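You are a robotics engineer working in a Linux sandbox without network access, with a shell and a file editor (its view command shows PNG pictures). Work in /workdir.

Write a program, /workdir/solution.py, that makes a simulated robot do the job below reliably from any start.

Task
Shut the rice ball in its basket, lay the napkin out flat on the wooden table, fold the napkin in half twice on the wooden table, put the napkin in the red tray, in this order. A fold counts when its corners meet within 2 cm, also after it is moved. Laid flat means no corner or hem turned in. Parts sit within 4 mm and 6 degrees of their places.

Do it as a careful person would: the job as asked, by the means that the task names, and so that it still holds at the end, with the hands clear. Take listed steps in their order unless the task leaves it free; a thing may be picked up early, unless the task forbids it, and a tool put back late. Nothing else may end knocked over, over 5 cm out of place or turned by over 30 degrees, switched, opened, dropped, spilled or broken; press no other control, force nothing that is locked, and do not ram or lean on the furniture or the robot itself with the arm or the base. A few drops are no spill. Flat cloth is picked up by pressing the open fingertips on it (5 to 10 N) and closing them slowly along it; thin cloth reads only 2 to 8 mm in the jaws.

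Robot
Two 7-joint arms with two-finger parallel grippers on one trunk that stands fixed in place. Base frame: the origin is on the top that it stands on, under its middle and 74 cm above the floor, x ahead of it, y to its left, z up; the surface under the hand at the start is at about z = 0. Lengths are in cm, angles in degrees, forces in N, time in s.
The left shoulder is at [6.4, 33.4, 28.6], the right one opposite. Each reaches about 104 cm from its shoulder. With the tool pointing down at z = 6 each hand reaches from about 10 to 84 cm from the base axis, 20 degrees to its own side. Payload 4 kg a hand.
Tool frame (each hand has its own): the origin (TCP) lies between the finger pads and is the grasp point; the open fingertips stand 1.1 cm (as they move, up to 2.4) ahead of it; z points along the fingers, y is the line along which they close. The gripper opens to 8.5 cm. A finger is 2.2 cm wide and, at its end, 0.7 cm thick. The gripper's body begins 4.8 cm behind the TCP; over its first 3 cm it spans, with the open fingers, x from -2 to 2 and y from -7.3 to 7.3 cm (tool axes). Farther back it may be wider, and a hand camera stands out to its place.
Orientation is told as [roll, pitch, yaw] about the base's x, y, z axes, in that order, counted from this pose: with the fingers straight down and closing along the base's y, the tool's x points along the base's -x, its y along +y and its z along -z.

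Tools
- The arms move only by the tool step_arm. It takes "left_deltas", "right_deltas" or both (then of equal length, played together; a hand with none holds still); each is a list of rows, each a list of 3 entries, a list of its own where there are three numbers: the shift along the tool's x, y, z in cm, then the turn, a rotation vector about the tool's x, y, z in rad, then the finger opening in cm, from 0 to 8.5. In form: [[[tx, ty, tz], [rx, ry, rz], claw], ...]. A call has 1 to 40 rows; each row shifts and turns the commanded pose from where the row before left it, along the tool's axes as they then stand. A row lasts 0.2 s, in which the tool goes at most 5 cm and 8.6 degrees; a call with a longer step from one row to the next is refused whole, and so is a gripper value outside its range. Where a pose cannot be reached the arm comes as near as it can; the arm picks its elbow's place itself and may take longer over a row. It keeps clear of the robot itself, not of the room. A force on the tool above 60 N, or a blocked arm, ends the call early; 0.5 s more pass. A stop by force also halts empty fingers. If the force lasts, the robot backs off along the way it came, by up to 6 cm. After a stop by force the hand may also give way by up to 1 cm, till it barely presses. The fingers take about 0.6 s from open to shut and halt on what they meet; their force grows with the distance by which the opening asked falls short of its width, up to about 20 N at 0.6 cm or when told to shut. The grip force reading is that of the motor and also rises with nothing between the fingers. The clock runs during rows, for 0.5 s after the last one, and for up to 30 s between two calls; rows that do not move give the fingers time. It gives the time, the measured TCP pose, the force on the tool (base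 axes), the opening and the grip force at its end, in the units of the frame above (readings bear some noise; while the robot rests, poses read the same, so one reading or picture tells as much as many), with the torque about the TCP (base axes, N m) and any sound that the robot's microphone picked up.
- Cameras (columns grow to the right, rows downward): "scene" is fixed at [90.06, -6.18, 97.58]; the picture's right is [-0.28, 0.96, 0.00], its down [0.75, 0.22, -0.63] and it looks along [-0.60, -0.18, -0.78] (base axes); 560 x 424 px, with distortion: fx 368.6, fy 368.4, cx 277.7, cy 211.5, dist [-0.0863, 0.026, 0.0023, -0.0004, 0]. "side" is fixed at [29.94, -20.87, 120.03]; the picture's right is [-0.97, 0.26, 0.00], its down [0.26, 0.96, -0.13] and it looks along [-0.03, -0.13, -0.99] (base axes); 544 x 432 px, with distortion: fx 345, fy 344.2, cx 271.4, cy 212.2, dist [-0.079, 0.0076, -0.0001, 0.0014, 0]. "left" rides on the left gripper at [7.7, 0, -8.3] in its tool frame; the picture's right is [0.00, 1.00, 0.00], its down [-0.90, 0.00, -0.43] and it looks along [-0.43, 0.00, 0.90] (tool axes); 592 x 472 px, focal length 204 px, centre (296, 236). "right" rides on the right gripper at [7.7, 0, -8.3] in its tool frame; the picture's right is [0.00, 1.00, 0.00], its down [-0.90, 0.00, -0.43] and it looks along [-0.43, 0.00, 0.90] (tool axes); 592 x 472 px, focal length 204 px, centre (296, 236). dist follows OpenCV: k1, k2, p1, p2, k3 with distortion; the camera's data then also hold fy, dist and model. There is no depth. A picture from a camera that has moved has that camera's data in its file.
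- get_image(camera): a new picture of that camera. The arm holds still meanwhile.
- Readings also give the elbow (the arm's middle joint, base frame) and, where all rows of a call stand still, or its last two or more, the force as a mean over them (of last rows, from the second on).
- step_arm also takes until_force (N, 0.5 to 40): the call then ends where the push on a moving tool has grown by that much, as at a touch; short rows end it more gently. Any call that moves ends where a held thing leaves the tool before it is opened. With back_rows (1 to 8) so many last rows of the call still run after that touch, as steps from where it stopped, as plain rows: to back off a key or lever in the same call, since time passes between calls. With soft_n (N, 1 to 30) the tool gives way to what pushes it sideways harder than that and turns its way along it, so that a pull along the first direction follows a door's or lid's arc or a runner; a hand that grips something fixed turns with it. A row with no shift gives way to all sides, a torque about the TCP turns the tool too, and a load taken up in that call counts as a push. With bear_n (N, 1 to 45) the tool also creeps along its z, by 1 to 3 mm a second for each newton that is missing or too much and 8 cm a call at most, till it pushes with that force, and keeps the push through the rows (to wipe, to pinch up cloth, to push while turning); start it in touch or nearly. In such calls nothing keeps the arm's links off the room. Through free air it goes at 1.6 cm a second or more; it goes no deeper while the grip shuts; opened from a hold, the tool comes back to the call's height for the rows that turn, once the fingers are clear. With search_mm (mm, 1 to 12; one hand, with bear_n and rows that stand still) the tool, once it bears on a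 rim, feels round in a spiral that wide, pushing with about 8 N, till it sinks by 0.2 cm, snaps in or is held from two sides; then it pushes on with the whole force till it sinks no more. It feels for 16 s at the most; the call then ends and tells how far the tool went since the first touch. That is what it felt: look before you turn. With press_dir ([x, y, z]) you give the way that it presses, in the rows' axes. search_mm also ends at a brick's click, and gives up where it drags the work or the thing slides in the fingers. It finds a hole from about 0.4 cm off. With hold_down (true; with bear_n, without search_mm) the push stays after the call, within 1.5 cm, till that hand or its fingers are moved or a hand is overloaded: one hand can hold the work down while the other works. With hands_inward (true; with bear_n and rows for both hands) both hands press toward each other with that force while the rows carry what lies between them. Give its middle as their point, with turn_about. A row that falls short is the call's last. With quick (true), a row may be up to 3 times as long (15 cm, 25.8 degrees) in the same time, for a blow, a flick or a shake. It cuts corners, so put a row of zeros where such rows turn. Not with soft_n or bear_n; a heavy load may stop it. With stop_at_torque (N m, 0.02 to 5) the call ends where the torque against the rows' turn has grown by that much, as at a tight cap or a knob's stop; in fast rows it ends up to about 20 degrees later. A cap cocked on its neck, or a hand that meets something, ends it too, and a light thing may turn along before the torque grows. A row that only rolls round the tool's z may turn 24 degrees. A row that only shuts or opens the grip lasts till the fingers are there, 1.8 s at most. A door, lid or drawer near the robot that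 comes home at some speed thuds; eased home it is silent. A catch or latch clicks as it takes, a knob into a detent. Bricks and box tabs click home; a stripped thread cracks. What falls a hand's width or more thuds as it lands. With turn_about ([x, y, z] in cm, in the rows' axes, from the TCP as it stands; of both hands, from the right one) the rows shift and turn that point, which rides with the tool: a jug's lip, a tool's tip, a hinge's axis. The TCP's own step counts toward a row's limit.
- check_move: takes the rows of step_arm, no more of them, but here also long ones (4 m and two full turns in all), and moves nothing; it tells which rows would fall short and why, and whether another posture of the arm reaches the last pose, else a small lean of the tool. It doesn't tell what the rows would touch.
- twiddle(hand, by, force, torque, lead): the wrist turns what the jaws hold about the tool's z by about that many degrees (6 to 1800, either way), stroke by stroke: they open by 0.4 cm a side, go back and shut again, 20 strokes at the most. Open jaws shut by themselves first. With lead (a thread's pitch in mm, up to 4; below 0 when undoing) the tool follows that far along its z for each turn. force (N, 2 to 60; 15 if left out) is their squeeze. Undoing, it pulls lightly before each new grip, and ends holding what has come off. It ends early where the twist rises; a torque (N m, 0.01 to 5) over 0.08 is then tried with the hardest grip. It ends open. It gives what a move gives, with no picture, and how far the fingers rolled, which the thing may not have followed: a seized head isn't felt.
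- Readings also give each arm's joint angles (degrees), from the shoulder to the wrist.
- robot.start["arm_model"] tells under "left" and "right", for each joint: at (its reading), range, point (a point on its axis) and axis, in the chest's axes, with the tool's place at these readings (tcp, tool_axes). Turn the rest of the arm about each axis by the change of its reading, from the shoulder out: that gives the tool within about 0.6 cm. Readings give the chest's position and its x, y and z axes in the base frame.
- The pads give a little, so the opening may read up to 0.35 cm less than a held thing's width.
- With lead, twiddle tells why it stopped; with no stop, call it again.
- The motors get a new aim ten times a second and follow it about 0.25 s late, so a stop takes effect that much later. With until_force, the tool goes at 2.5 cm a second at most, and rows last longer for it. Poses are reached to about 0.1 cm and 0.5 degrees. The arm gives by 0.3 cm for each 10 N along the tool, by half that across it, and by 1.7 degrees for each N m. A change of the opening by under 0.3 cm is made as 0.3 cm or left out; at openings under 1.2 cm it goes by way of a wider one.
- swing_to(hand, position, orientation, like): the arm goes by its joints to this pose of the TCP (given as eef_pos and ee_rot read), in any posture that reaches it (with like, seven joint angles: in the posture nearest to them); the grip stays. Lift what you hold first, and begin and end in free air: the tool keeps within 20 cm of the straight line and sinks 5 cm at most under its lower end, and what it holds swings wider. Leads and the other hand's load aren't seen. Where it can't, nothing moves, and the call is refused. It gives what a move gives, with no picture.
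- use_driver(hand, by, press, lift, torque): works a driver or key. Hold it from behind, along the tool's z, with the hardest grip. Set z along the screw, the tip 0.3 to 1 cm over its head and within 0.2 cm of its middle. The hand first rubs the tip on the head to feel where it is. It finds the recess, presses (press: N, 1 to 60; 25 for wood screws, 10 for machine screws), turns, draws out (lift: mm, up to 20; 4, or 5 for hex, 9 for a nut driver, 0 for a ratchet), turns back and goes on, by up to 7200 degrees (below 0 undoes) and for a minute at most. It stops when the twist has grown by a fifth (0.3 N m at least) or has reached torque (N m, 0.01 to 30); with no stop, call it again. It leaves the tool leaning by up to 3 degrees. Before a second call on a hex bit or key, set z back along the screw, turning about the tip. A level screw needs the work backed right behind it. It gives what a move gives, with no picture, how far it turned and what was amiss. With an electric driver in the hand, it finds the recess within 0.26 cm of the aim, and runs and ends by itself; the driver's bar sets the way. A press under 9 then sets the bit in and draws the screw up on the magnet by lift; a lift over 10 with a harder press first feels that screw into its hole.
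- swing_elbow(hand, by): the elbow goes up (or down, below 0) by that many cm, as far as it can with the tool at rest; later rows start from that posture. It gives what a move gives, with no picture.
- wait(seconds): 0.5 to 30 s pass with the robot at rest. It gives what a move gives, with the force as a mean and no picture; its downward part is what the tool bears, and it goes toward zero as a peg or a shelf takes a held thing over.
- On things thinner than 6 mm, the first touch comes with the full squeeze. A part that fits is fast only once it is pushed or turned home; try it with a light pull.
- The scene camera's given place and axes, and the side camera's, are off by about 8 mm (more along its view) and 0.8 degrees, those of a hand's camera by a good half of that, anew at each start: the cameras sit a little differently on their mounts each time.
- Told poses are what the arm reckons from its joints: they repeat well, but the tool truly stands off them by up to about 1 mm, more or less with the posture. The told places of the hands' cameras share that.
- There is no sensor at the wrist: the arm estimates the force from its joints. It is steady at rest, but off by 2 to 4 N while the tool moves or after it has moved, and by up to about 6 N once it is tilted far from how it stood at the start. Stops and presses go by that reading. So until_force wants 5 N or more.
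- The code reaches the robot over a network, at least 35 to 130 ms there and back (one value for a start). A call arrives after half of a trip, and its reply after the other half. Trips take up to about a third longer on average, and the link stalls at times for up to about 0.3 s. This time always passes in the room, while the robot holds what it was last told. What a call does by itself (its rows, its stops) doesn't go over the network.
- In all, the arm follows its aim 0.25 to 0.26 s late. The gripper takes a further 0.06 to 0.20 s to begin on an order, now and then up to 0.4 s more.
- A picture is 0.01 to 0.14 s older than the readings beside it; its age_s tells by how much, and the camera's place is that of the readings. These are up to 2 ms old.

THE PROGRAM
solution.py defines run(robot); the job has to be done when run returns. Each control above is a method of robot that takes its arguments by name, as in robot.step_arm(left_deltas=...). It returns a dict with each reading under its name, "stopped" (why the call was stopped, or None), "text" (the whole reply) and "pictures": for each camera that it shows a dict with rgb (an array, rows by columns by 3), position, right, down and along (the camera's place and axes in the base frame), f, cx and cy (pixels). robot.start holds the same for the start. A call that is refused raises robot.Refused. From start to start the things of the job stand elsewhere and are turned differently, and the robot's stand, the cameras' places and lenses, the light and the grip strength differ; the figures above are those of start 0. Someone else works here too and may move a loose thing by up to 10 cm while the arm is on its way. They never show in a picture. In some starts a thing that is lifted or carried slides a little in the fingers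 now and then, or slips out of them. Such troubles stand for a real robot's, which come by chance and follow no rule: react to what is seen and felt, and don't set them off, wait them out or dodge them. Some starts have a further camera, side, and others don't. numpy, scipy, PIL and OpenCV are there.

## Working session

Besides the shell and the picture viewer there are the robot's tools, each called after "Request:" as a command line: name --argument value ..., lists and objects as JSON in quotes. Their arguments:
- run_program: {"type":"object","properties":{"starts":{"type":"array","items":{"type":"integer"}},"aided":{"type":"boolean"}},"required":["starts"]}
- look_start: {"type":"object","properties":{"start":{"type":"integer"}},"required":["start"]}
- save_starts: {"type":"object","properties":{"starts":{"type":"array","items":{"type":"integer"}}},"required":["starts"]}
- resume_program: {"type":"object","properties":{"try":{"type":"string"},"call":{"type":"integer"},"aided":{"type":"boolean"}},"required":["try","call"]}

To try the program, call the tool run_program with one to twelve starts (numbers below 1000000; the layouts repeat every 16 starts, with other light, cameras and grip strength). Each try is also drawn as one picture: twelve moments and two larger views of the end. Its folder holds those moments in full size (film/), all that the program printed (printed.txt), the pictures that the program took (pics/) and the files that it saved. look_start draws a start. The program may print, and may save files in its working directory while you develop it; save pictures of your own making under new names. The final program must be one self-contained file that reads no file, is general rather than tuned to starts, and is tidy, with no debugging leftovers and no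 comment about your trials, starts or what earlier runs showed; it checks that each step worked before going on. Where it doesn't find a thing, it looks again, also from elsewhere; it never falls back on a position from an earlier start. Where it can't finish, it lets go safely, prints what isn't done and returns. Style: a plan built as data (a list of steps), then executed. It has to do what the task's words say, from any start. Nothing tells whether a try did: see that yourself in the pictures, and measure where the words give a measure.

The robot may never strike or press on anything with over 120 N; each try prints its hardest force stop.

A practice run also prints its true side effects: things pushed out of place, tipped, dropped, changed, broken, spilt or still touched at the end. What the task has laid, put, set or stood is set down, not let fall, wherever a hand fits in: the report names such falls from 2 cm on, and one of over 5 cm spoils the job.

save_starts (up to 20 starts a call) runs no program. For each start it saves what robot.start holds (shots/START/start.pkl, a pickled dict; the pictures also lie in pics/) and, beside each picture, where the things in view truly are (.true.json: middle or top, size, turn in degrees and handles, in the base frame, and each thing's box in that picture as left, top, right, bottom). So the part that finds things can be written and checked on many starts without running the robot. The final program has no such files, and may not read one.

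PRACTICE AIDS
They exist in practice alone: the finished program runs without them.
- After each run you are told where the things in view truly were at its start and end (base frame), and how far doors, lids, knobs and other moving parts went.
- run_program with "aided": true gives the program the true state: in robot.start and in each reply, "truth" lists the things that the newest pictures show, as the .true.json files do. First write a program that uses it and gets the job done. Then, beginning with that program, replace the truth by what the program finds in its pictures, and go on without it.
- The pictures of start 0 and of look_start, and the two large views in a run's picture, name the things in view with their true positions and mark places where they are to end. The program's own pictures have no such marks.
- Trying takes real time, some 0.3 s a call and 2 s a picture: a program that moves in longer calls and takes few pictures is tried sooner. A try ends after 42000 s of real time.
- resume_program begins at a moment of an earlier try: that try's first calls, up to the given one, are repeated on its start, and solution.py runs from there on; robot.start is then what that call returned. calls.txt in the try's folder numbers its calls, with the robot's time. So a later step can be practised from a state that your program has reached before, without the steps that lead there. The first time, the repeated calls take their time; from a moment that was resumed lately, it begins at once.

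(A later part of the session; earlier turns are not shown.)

View /workdir/v/m.png

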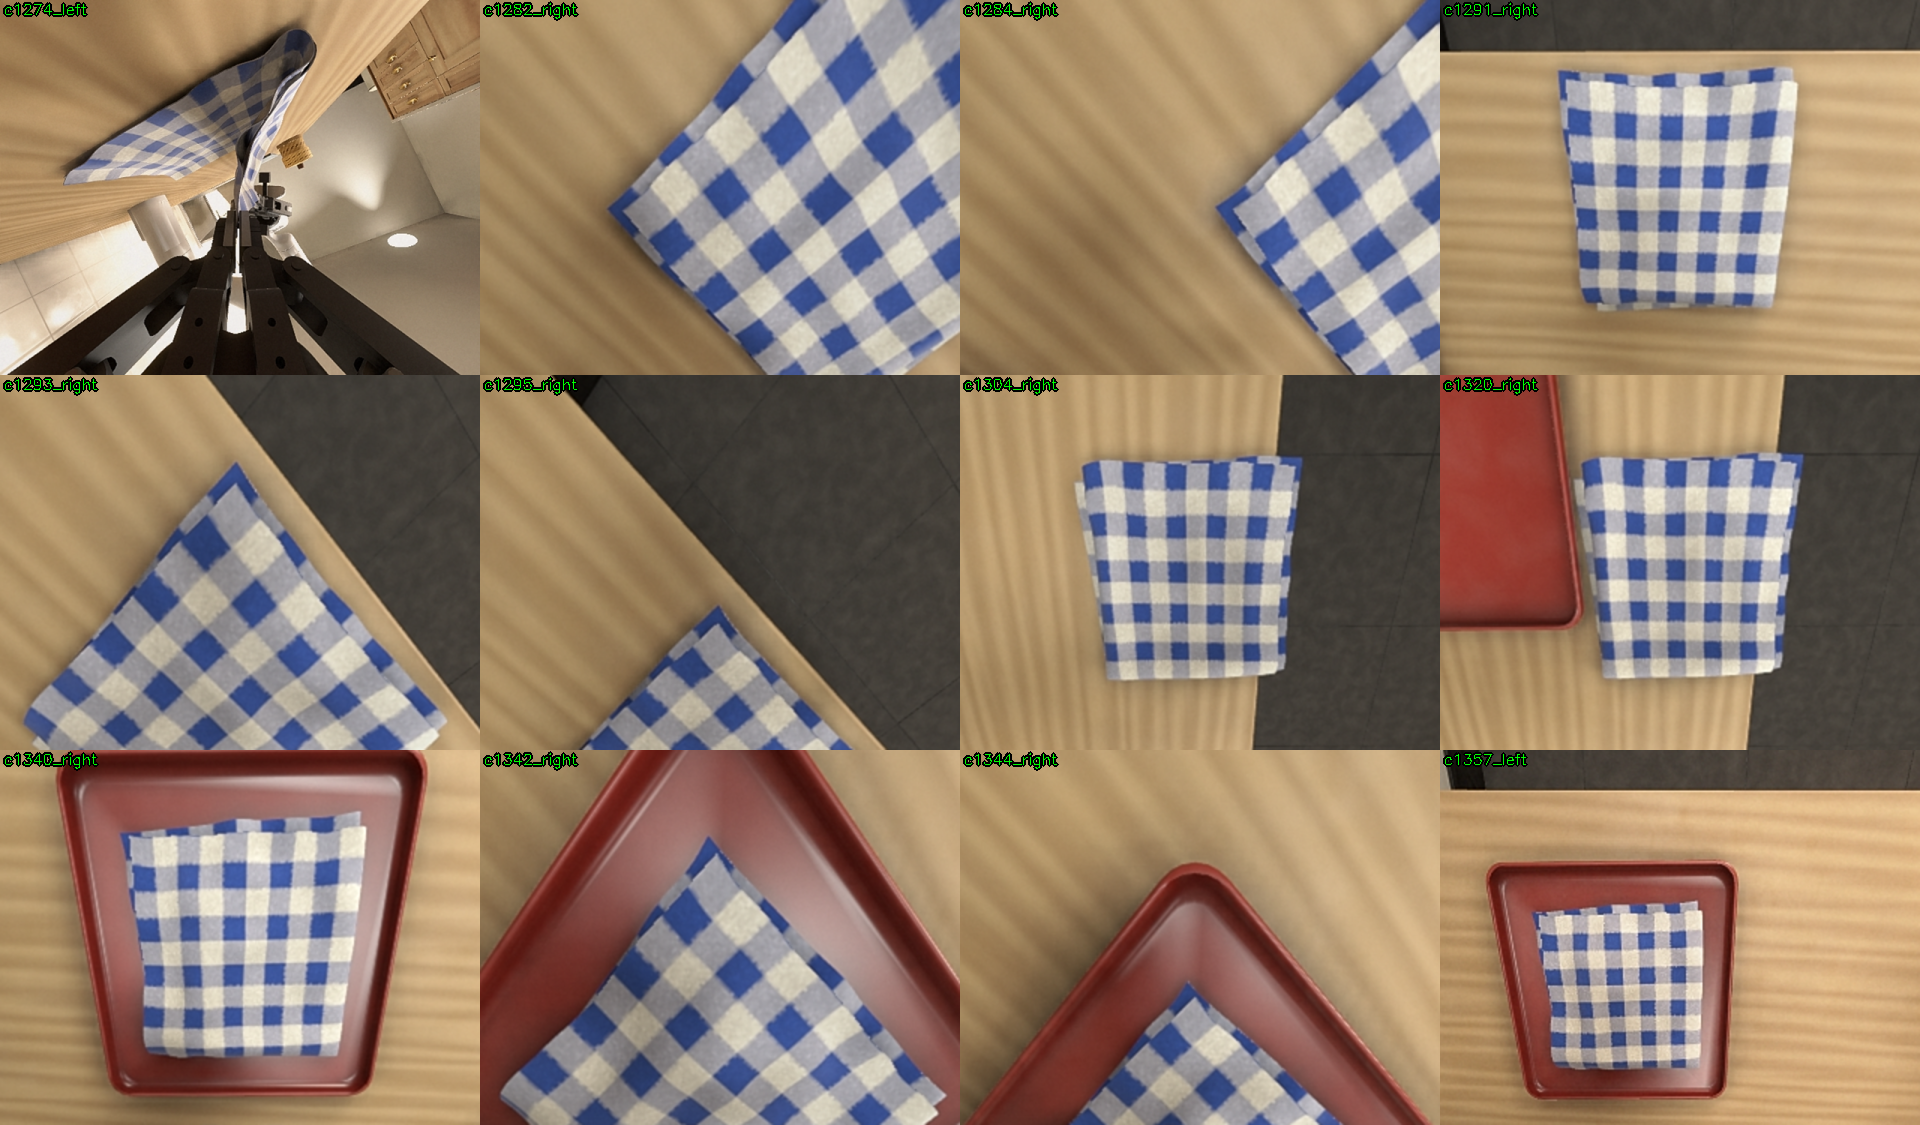

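```bash
cd /workdir; ls; ls dev; wc -l src/* solution.py; cmp solution.py v/final_093.py && echo same; nproc; ls runs | tail -30
```

```text
__pycache__
dev
mont.py
pics
runs
shots
solution.py
src
start0
summ.py
v
arm.py
build.sh
bv.sh
bx.sh
crop.py
draw.py
e1.py
e10.py
e11.py
e12.py
e13.py
e14.py
e15.py
e16.py
e17.py
e18.py
e19.py
e2.py
e20.py
e21.py
e22.py
e23.py
e24.py
e25.py
e26.py
e27.py
e28.py
e29.py
e3.py
e30.py
e31.py
e32.py
e33.py
e34.py
e4.py
e40.py
e41.py
e42.py
e5.py
e6.py
e7.py
e8.py
e9.py
e_scoop.py
e_st.py
ed.py
face.py
final.sh
fl.sh
from.py
full.py
hooks.py
ik.py
k0.py
k1.py
last.sh
lg.sh
lib2.py
lint.py
mk.py
mnt.py
mock.py
mock2.py
mounts.py
off.py
old_80_folds.py
own.py
pm.py
r.sh
rise_data.py
seq.py
shots.sh
side.py
st.sh
sum.sh
t1.py
t10.py
t11.py
t12.py
t13.py
t14.py
t15.py
t16.py
t17.py
t18.py
t19.py
t2.py
t20.py
t21.py
t22.py
t23.py
t24.py
t25.py
t26.py
t27.py
t28.py
t29.py
t3.py
t30.py
t31.py
t32.py
t33.py
t34.py
t35.py
t36.py
t37.py
t38.py
t39.py
t4.py
t40.py
t41.py
t42.py
t43.py
t44.py
t45.py
t46.py
t47.py
t48.py
t49.py
t5.py
t50.py
t51.py
t52.py
t53.py
t54.py
t55.py
t56.py
t57.py
t58.py
t59.py
t6.py
t60.py
t61.py
t62.py
t63.py
t64.py
t65.py
t66.py
t67.py
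t68.py
t69.py
t7.py
t70.py
t71.py
t72.py
t73.py
t74.py
t75.py
t76.py
t77.py
t8.py
t80.py
t81.py
t82.py
t83.py
t84.py
t85.py
t86.py
t87.py
t88.py
t89.py
t9.py
t90.py
t91.py
things_data.py
var.py
vis0.py
x0.py
zs.py
   104 src/10_geometry.py
   263 src/20_rig.py
   155 src/30_views.py
   122 src/32_things_view.py
    89 src/35_cloth_view.py
   151 src/36_weave_view.py
   141 src/50_cloth_hands.py
   149 src/60_job.py
   187 src/65_basket.py
   371 src/70_flatten.py
   373 src/80_folds.py
    81 src/90_plan.py
  2126 solution.py
  4312 total
same
2
092_start316
092_start317
092_start318
092_start319
092_start320
092_start321
093_start336
093_start337
093_start338
093_start339
093_start340
093_start341
093_start342
093_start343
093_start344
093_start345
093_start346
093_start347
094_start348
094_start349
094_start350
094_start351
094_start364
094_start365
094_start366
094_start367
094_start370
094_start372
094_start376
094_start379
```

```bash
cd /workdir; cat src/80_folds.py
```

```text
# ---------------------------------------------------------------- folding the napkin and putting it away

FOLD_LINE = -10.5        # the y at which the folded napkin is to lie
OVERHANG = 2.4           # how far it stands out over the table's edge to be taken
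EDGE_ROOM = 1.5          # how far beyond that edge the middle of the fingertips is then
HOLD = 2.3               # how far in they reach from the side of the once folded napkin, the strip
STACK_HOLD = 3.2         # and from the side of the twice folded napkin
SLANT = 60.0             # how far the fingers lean as they reach in
POINT_BACK = 12.0        # and how far they point back, which keeps the knuckles off the table's edge
WRIST_ROOM = 26.0        # the least distance between a wrist and its shoulder
LAYERS = 0.14            # the jaws read more than this when they hold more than one layer by its faces
OVERFOLD = 0.9           # the upper half is laid this much too far, since it draws back afterward

# The second fold: the share of the way gone, how far the fingertips are aside of their line, their height,
# the angle at which the cloth rises toward them, and the hands' kink and twist.
TURN_UP = ((0.02, -0.1, 2.8, 14.0, 0.0, 4.0), (0.16, -0.25, 7.3, 42.0, -10.0, 10.0), (0.33, -0.25, 10.0, 68.0, -22.0, 12.0),
           (0.5, -0.2, 10.5, 92.0, -32.0, 12.0), (0.67, -0.15, 9.7, 112.0, -37.0, 12.0))
TURN_DOWN = ((0.85, -0.1, 6.5, 142.0, -58.0, 5.0), (0.97, 0.0, 2.8, 156.0, -70.0, 0.0), (1.0, 0.0, 1.4, 160.0, -74.0, 0.0))
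END_ASIDE = {"left": 0.15, "right": -0.55}

# Into the tray: how far the fingertips are ahead of their first or last place and aside of it, then as above.
LIFT_OFF = ((-0.5, -0.2, 3.0, 15.0, 0.0), (-5.0, -0.2, 10.0, 45.0, 0.0), (-12.0, -0.2, 16.0, 65.0, -10.0),
            (-16.0, -0.2, 20.5, 75.0, -25.0))
LAY_DOWN = ((-18.5, -0.2, 20.0, 75.0, -57.0), (-17.0, -0.2, 16.5, 75.0, -53.0), (-13.5, -0.2, 13.8, 65.0, -42.0),
            (-7.5, -0.2, 9.0, 48.0, -24.0), (-1.8, -0.3, 4.2, 23.0, 3.0), (0.0, -0.4, 2.3, 15.0, 13.0))
DRAW_OUT = ((0.0, -0.4, 2.6, 15.0, 13.0), (1.2, 3.6, 2.6, 10.0, 13.0), (1.2, 4.8, 6.0, 10.0, 13.0),
            (4.0, 4.8, 12.0, 5.0, 13.0))


def measures(cloth, lengths, widths):
    """Whether the outline is a quadrangle with its sides along x and along y within these ranges."""
    if cloth is None:
        return False
    rear, front = cloth.ends()
    along, across = np.linalg.norm(front - rear, axis=1), [dist(*rear), dist(*front)]
    log('   SIDES', along, np.array(across), 'fill %.3f' % (cloth.area / np.mean(along) / np.mean(across))); mismatch('')  #DEV
    return (lengths[0] < min(along) and max(along) < lengths[1] and widths[0] < min(across) and max(across) < widths[1]
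            and 0.93 < cloth.area / np.mean(along) / np.mean(across) < 1.13)


def pinch_middle_line(job, hung):
    """Pinches up both ends of the line that is to be the crease; tells whether both pinches sit on it."""
    rig, grips = job.rig, {}
    ends = Weave(job.cloth).middle_line(2.0)
    line = heading(ends[1] - ends[0])
    for hand, end in zip(HANDS, ends):
        later = [hung + (-SIDE[hand] * NAPKIN / 2, gone) for gone in (0.0, -NAPKIN * 0.7)]
        grips[hand] = rig.reachable(hand, end, 0.0, rig.pick_yaw(hand, end, line, -line, later))
    if not hover(rig, grips, FINE.opening):
        return False
    for hand in HANDS:
        at = rig.pose(hand)
        offset = crease_offset(rig.picture(hand), at, 0.0)
        log('   HOVER', hand, offset)  #DEV
        grips[hand] = at.shifted(offset).at_height(grips[hand].p[2])
    pinch(rig, grips, FINE)
    errors = [np.linalg.norm(crease_offset(rig.picture(h), rig.pose(h), 1.6)) for h in HANDS]
    log('   ERR', np.array(errors) * 10)  #DEV
    if max(errors) < 0.4 and all(EMPTY < rig.gap(h) < 0.6 for h in HANDS):
        return True
    rig.fingers(HANDS, [3.0])
    rig.rise(HANDS, 4.0)
    aside = toward(line - 90.0)
    stroke(rig, {h: g.tips[:2] + 12.0 * aside for h, g in grips.items()}, 3.0 * aside)
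    return False


def fold_once(job):
    """Lifts the napkin by its middle line, so that the halves hang together, and lays it down to the right."""
    rig, run = job.rig, 24.0
    hung = np.array([job.work_place[0], FOLD_LINE - NAPKIN / 4 + 1.0 + run])
    for _ in range(4):
        if pinch_middle_line(job, hung):
            break
        cloth = job.view_cloth(job.cloth.middle, 46.0, 26.0)
        if cloth is None or cloth.area < 0.9 * NAPKIN ** 2 or len(Weave(cloth).marks) < 70:
            return False
    else:
        return False
    job.foldings += 1
    pair, height = Pair(rig), (NAPKIN - FINE.opening) / 2 + 2.4
    pair.hang(pair.middle, height, pair.line, pair.width + 0.3)
    pair.sweep([pair.poses(pair.middle + (hung - pair.middle) * share, height, pair.line * (1 - share))
                for share in np.linspace(0.2, 1.0, 5)], 3.0)
    for hand in HANDS:
        rig.raise_elbow(hand)
    rig.wait(1.0)
    pair.lay(-1, run, 0.4, speed=2.2)
    rig.fingers(HANDS, [1.5])
    rig.sweep({h: [rig.pose(h).shifted((0.0, -ahead), up) for ahead, up in ((1.5, 1.5), (3.0, 5.0), (3.0, 12.0))]
               for h in HANDS}, 2.5, gap=2.5)
    stack('strip')  #DEV
    if not measures(view_folded(job, np.array([hung[0], FOLD_LINE])), (33.5, 36.9), (16.0, 18.6)):
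        return False
    rear, front = job.cloth.ends()
    job.lengths = np.linalg.norm(front - rear, axis=1)
    return corner_lies_out(job, front[0], (1, 1)) and corner_lies_out(job, rear[0], (-1, 1))


def corner_lies_out(job, tip, signs):
    """Whether a corner of the strip's top layer is not turned in, or can be brushed out."""
    def shows():
        return corner_shows(job, job.picture_over("right", tip - 8.0 * unit(signs), 22.0, 225.0), tip, signs)

    if shows():
        return True
    brush(job, tip, unit(signs))
    return shows() and bool(view_folded(job, job.cloth.middle))


def view_folded(job, centre):
    """Looks at the folded napkin, and measures the table's edge beside it."""
    cloth = job.view_cloth(centre, 32.0, 25.0, 0.2, yaw=270.0)
    if cloth:
        beside = np.r_[cloth.outline[:, 1].min() - np.arange(1.5, 6.0, 0.2), cloth.outline[:, 1].max() + np.arange(1.5, 6.0, 0.2)]
        job.table = job.table._replace(front=front_edge(cloth.view.picture, job.table, beside))
        log('   MARK edge', job.table.front - TRUTH.get('wooden table', {}).get('top', [0])[0] - 39.85)  #DEV
    return cloth


def sides_of(job):
    """By hand, the rear end of each side of the folded napkin and its front end, even if that overhangs."""
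    cloth, sides = job.cloth, {}
    for hand, length, rear, front in zip(HANDS, job.lengths, *cloth.ends()):
        along, aside = ((cloth.outline - rear) @ way for way in (unit(front - rear), left_of(unit(front - rear))))
        near_front = (abs(aside) < 2.0) & (abs(along - dist(rear, front) + 2.5) < 1.5)
        way = unit(np.median(cloth.outline[near_front], axis=0) - rear) if near_front.any() else unit(front - rear)
        sides[hand] = rear, rear + way * length
    return sides


def slide_to_edge(job):
    """Strokes the strip along its crease, till its front end stands out over the table's edge."""
    for _ in range(4):
        if not measures(job.cloth, (29.0, 36.9), (16.0, 18.8)):
            return False
        (_, hem_front), (rear, front) = sides_of(job).values()
        way, shift = unit(front - rear), job.table.front + OVERHANG - hem_front[0]
        log('   MARK shift', float(shift), hem_front, front)  #DEV
        if not -1.5 < front[0] - hem_front[0] < 3.0:
            return False
        if abs(shift) < 0.4:
            return True
        inside, slack = 1.2 * left_of(way), 0.3 * np.sign(shift)
        stroke(job.rig, {"left": rear + 8.0 * way + inside, "right": front - 7.5 * way + inside}, np.array([shift + slack, 0.0]))
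        view_folded(job, np.array([job.table.front + OVERHANG - NAPKIN / 2, job.cloth.middle[1]]))
    return False


def flank_pose(rig, hand, xy, height, way, rise=0.0, kink=0.0, twist=0.0):
    """Fingertips at xy, slanting in from the hand's side of a strip that runs along way.

    The hand tilts with the cloth as that rises, and is kinked about the cloth's side. The cloth bends freely
    in these ways; twisted much in its own plane, it would buckle and its layers would part.
    """
    arm, side = rig.arms[hand], SIDE[hand]
    turned = heading(way) - side * POINT_BACK
    turn = pose(xy, height, turned, toward(turned - side * 90.0) * SLANT).turn
    for axis, angle in (([*way, 0.0], side * kink), ([0.0, 0.0, 1.0], -side * twist), ([*left_of(way), 0.0], -rise)):
        turn = Rotation.from_rotvec(np.multiply(axis, angle), degrees=True) * turn
    wrist_forward = unit(np.cross(turn.apply([0.0, 0.0, 1.0]), [1.0, 0.0, 0.0]))
    for angle in range(30):
        at = Pose.of(np.r_[xy, height], Rotation.from_rotvec(wrist_forward * angle, degrees=True) * turn)
        at = at._replace(p=at.p - at.axes[:, 2] * SHUT_TIP)
        if dist(arm.elbow(at)[0], arm.shoulder) > WRIST_ROOM:
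            break
    return at


class Flanks:
    """Both hands at the sides of the napkin's overhanging end, which they take by its faces."""

    def __init__(self, job, hold):
        self.rig, self.sides, self.attitude = job.rig, sides_of(job), ()
        self.way = unit(sum(front - rear for rear, front in self.sides.values()))
        self.out = {h: SIDE[h] * left_of(self.way) for h in HANDS}
        self.spots = {h: front - self.way * (front[0] - job.table.front - EDGE_ROOM) - self.out[h] * hold
                      for h, (_, front) in self.sides.items()}

    def follow(self, stations, speed=1.5, **options):
        """Moves through stations: the fingertips' places by hand, their height, and the angles of the flank pose."""
        self.attitude = stations[-1][2:]
        return self.rig.sweep({h: [flank_pose(self.rig, h, spots[h], height, self.way, *angles)
                                   for spots, height, *angles in stations] for h in HANDS}, speed, **options)

    def beside(self, spots, ahead, aside):
        return {h: spot + self.way * ahead + self.out[h] * aside for h, spot in spots.items()}

    def take(self):
        """Closes the jaws on both corners; if that fails, it leaves the hands clear of the cloth."""
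        rig = self.rig
        way_in = [(self.beside(self.spots, ahead, aside), -1.3) for ahead, aside in ((1.0, 4.5), (0.0, 2.8), (0.0, -1.0))]
        if not rig.travel_all({h: flank_pose(rig, h, way_in[0][0][h], 9.0, self.way) for h in HANDS}, gap=6.0):
            return False
        for hand in HANDS:
            rig.tuck_elbow(hand)
        stack('slid'); log('   MARK abs', own())  #DEV
        if self.follow(way_in, 2.0, until_force=10.0):
            rig.fingers(HANDS, np.linspace(5.3, 1.8, 6), {h: np.r_[self.way * 0.2 + self.out[h], 1.3] for h in HANDS})
            rig.fingers(HANDS, [1.2, 0.0, 0.0])
            log('   PINCH', [rig.gap(h) for h in HANDS]); log('   MARK abs', own()); rel(rig, 'held'); stack('held')  #DEV
            if all(LAYERS < rig.gap(h) < CRAMMED for h in HANDS):
                return True
        self.release()
        return False

    def release(self):
        """Opens the jaws a little and draws them out to the sides."""
        rig = self.rig
        stack('down'); rel(rig, 'down')  #DEV
        spots, height = {h: rig.pose(h).tips[:2] for h in HANDS}, max(rig.pose(h).tips[2] for h in HANDS) + 0.4
        way_out = [(self.beside(spots, 0.0, aside), height + up, *self.attitude)
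                   for aside, up in ((0.0, 0.0), (4.0, 0.0), (5.2, 3.0), (5.2, 10.0))]
        self.follow(way_out[:1], 0.3, gap=max(1.7, *rig.asked.values()))
        self.follow(way_out[1:], 1.2)
        stack('free'); log('   MARK abs', own())  #DEV


def fold_again(job):
    """Takes both overhanging corners of the strip by their faces and turns them over onto the rear corners.

    The lower half may be dragged along on the way, so each hand looks at it before it comes down.
    """
    flanks, before = Flanks(job, HOLD), job.cloth.view.picture
    if not flanks.take():
        view_folded(job, job.cloth.middle)
        return False
    way, rears = flanks.way, {h: rear for h, (rear, _) in flanks.sides.items()}
    goals = {h: rear + way * ((front - flanks.spots[h]) @ way - OVERFOLD) + flanks.out[h] * (END_ASIDE[h] - HOLD)
             for h, (rear, front) in flanks.sides.items()}

    def part_way(share):
        return {h: spot + (goals[h] - spot) * share for h, spot in flanks.spots.items()}

    def turn_over(path):
        flanks.follow([(flanks.beside(part_way(share), 0.0, aside), *rest) for share, aside, *rest in path])

    turn_over(TURN_UP)
    for hand, place in flanks.beside(rears, 7.5, -3.0).items():
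        goals[hand] += way * drift(before, job.rig.picture(hand), place, way)
    log('   GOAL', *[np.r_[(goals[h] - rears[h]) @ way, (flanks.sides[h][1] - flanks.spots[h]) @ way + EDGE_ROOM] for h in HANDS])  #DEV
    turn_over(TURN_DOWN)
    flanks.release()
    job.places["napkin"], job.phase = np.mean(list(goals.values()), axis=0) + way * NAPKIN / 4, -job.phase
    return True


def is_square(cloth):
    """Whether the top layer shows about five by five blue checks in one lattice."""
    marks = Weave(cloth).marks if cloth else []
    log('   SQUARE', len(marks))  #DEV
    return len(marks) >= 18 and np.ptp(marks, axis=0).max() < 11 * CHECK


def lies_square(job):
    """Whether the napkin lies on the table as a square of a quarter of its size."""
    for shift in (0.0, 2.0):
        cloth = job.view_cloth(job.places["napkin"] + (shift, 0.0), 30.0, 22.0, 0.4)
        if measures(cloth, (15.5, 19.2), (15.5, 19.2)) and is_square(cloth):
            return True
    return False


def corners_meet(job, signs, within, floor=0.0):
    """Whether the layers lie on each other at the open corner, which points along the signs, and the top one lies down.

    The margin that is kept for errors of measurement shrinks as the attempts run out.
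    """
    within += 0.05 * max(0, job.foldings - 4)
    weave, out = Weave(job.cloth), unit(signs)
    corner = corner_near(job, weave.on_cloth(job.cloth.middle) + np.multiply(signs, NAPKIN / 4))
    tip = weave.on_table(corner)
    pictures = [job.picture_over("right", tip + outside * out, 18.0, 225.0) for outside in (-4.5, 1.5)]
    misfit, rise = weave.misfit(corner, signs), highest_edge(pictures, tip - out, 2.0, floor)
    log('   MARK rise', signs, floor, tip, float(rise), corner_truth(tip)); corner_shows(job, pictures[0], tip, signs, floor)  #DEV
    log('   MEET %.2f %.2f' % (misfit, rise), '%.2f' % np.hypot(1.25 * misfit, rise)); stack('meet')  #DEV
    if V.get('blind'): return blind(job)  #DEV
    return np.hypot(1.25 * misfit, rise) < within and corner_shows(job, pictures[0], tip, signs, floor)


def check_folds(job):
    return lies_square(job) and corners_meet(job, (-1, 1), 1.8)


def shove(job, side, facing, overhang):
    """Presses the wide open fingertips on the folded napkin, and draws one side to the table's edge, to face forward."""
    rig, turn = job.rig, -heading(facing)
    spot, goal = side - 6.5 * facing, np.array([job.table.front + overhang - 6.5, FOLD_LINE])
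    grip = tip_pose(spot, 0.4, rig.pick_yaw("right", spot, -turn, turn, [goal]))
    hover(rig, {"right": grip}, 8.2)
    draw_along(rig, {"right": [grip, tip_pose(goal, 0.4, grip.yaw + turn)]}, 8.2)
    job.places["napkin"] = goal - (NAPKIN / 4 - 6.5, 0.0)
    stack('shoved')  #DEV


def turn_square(job):
    """Turns the folded napkin's open side to the front, and sees that the corners still meet."""
    rear, front = job.cloth.ends()
    job.lengths = [(dist(*rear) + dist(*front)) / 2] * 2
    shove(job, (rear[0] + front[0]) / 2, left_of(unit(front[0] - rear[0])), -1.5)
    job.phase = -left_of(job.phase)
    return lies_square(job) and corners_meet(job, (1, 1), 1.6)


def square_to_edge(job):
    """Slides the folded napkin till its open side stands out over the table's edge."""
    for _ in range(5):
        if not measures(view_folded(job, job.places["napkin"]), (13.0, 19.0), (15.5, 19.0)):
            return False
        (_, left), (_, right) = sides_of(job).values()
        side, facing = (left + right) / 2, left_of(unit(right - left))
        log('   MARK side', side - (job.table.front + OVERHANG, FOLD_LINE), heading(facing))  #DEV
        if abs(side[0] - job.table.front - OVERHANG) < 0.4 and abs(side[1] - FOLD_LINE) < 2.0 and abs(heading(facing)) < 3.0:
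            return True
        shove(job, side, facing, OVERHANG)
    return False


def bring_tray(job):
    """Slides the tray behind the napkin, which lies at the table's edge."""
    return slide_tray(job, Tray(np.array([job.table.front - 29.0, -2.5]), 0.0), 1.2)


def take_square(job):
    """Takes the folded napkin by its open side, so that its corners are held together; gives the hands, or None."""
    for _ in range(3):
        if not square_to_edge(job):
            break
        flanks = Flanks(job, STACK_HOLD)
        if flanks.take():
            return flanks
    return None


def put_in_tray(job):
    """Lifts the folded napkin till it hangs, and lays it down in the tray from the rear to the front."""
    flanks = take_square(job)
    if flanks is None:
        return False
    shift = job.tray.middle + flanks.way * (NAPKIN / 4 - 1.0) - np.mean(list(flanks.spots.values()), axis=0)
    there = {h: spot + shift for h, spot in flanks.spots.items()}

    def stations(spots, path):
        return [(flanks.beside(spots, ahead, aside), *rest) for ahead, aside, *rest in path]

    flanks.follow(stations(flanks.spots, LIFT_OFF) + stations(there, LAY_DOWN[:1]), 2.0)
    job.rig.wait(1.0)
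    stack('hung'); log('   MARK held', [job.rig.gap(h) for h in HANDS])  #DEV
    flanks.follow(stations(there, LAY_DOWN[1:]))
    stack('down'); log('   MARK abs', own())  #DEV
    flanks.follow(stations(there, DRAW_OUT[:1]), 0.3, gap=1.5)
    flanks.follow(stations(there, DRAW_OUT[1:]), 1.0)
    stack('tray'); log('   MARK abs', own())  #DEV
    return lies_in_tray(job)


def lies_in_tray(job):
    """Whether the napkin lies within the tray's rim, folded as before; gleams on the tray can make it look too large."""
    for shift, yaw in ((0.0, None), (3.0, 180.0), (-3.0, 270.0)):
        cloth = job.view_cloth(job.tray.middle + (shift, 0.0), 30.0, 22.0, TRAY_FLOOR + 0.3, yaw=yaw, beside_tray=False)
        if is_square(cloth) and job.tray.covers(Weave(cloth).places, -1.0).all():
            if corners_meet(job, (1, 1), 1.68, TRAY_FLOOR):
                return True
            if cloth.area < 1.08 * (NAPKIN / 2) ** 2:
                break
    return False


def clear_tray(job):
    job.cloth = None
    return not fetch_from_tray(job)
```

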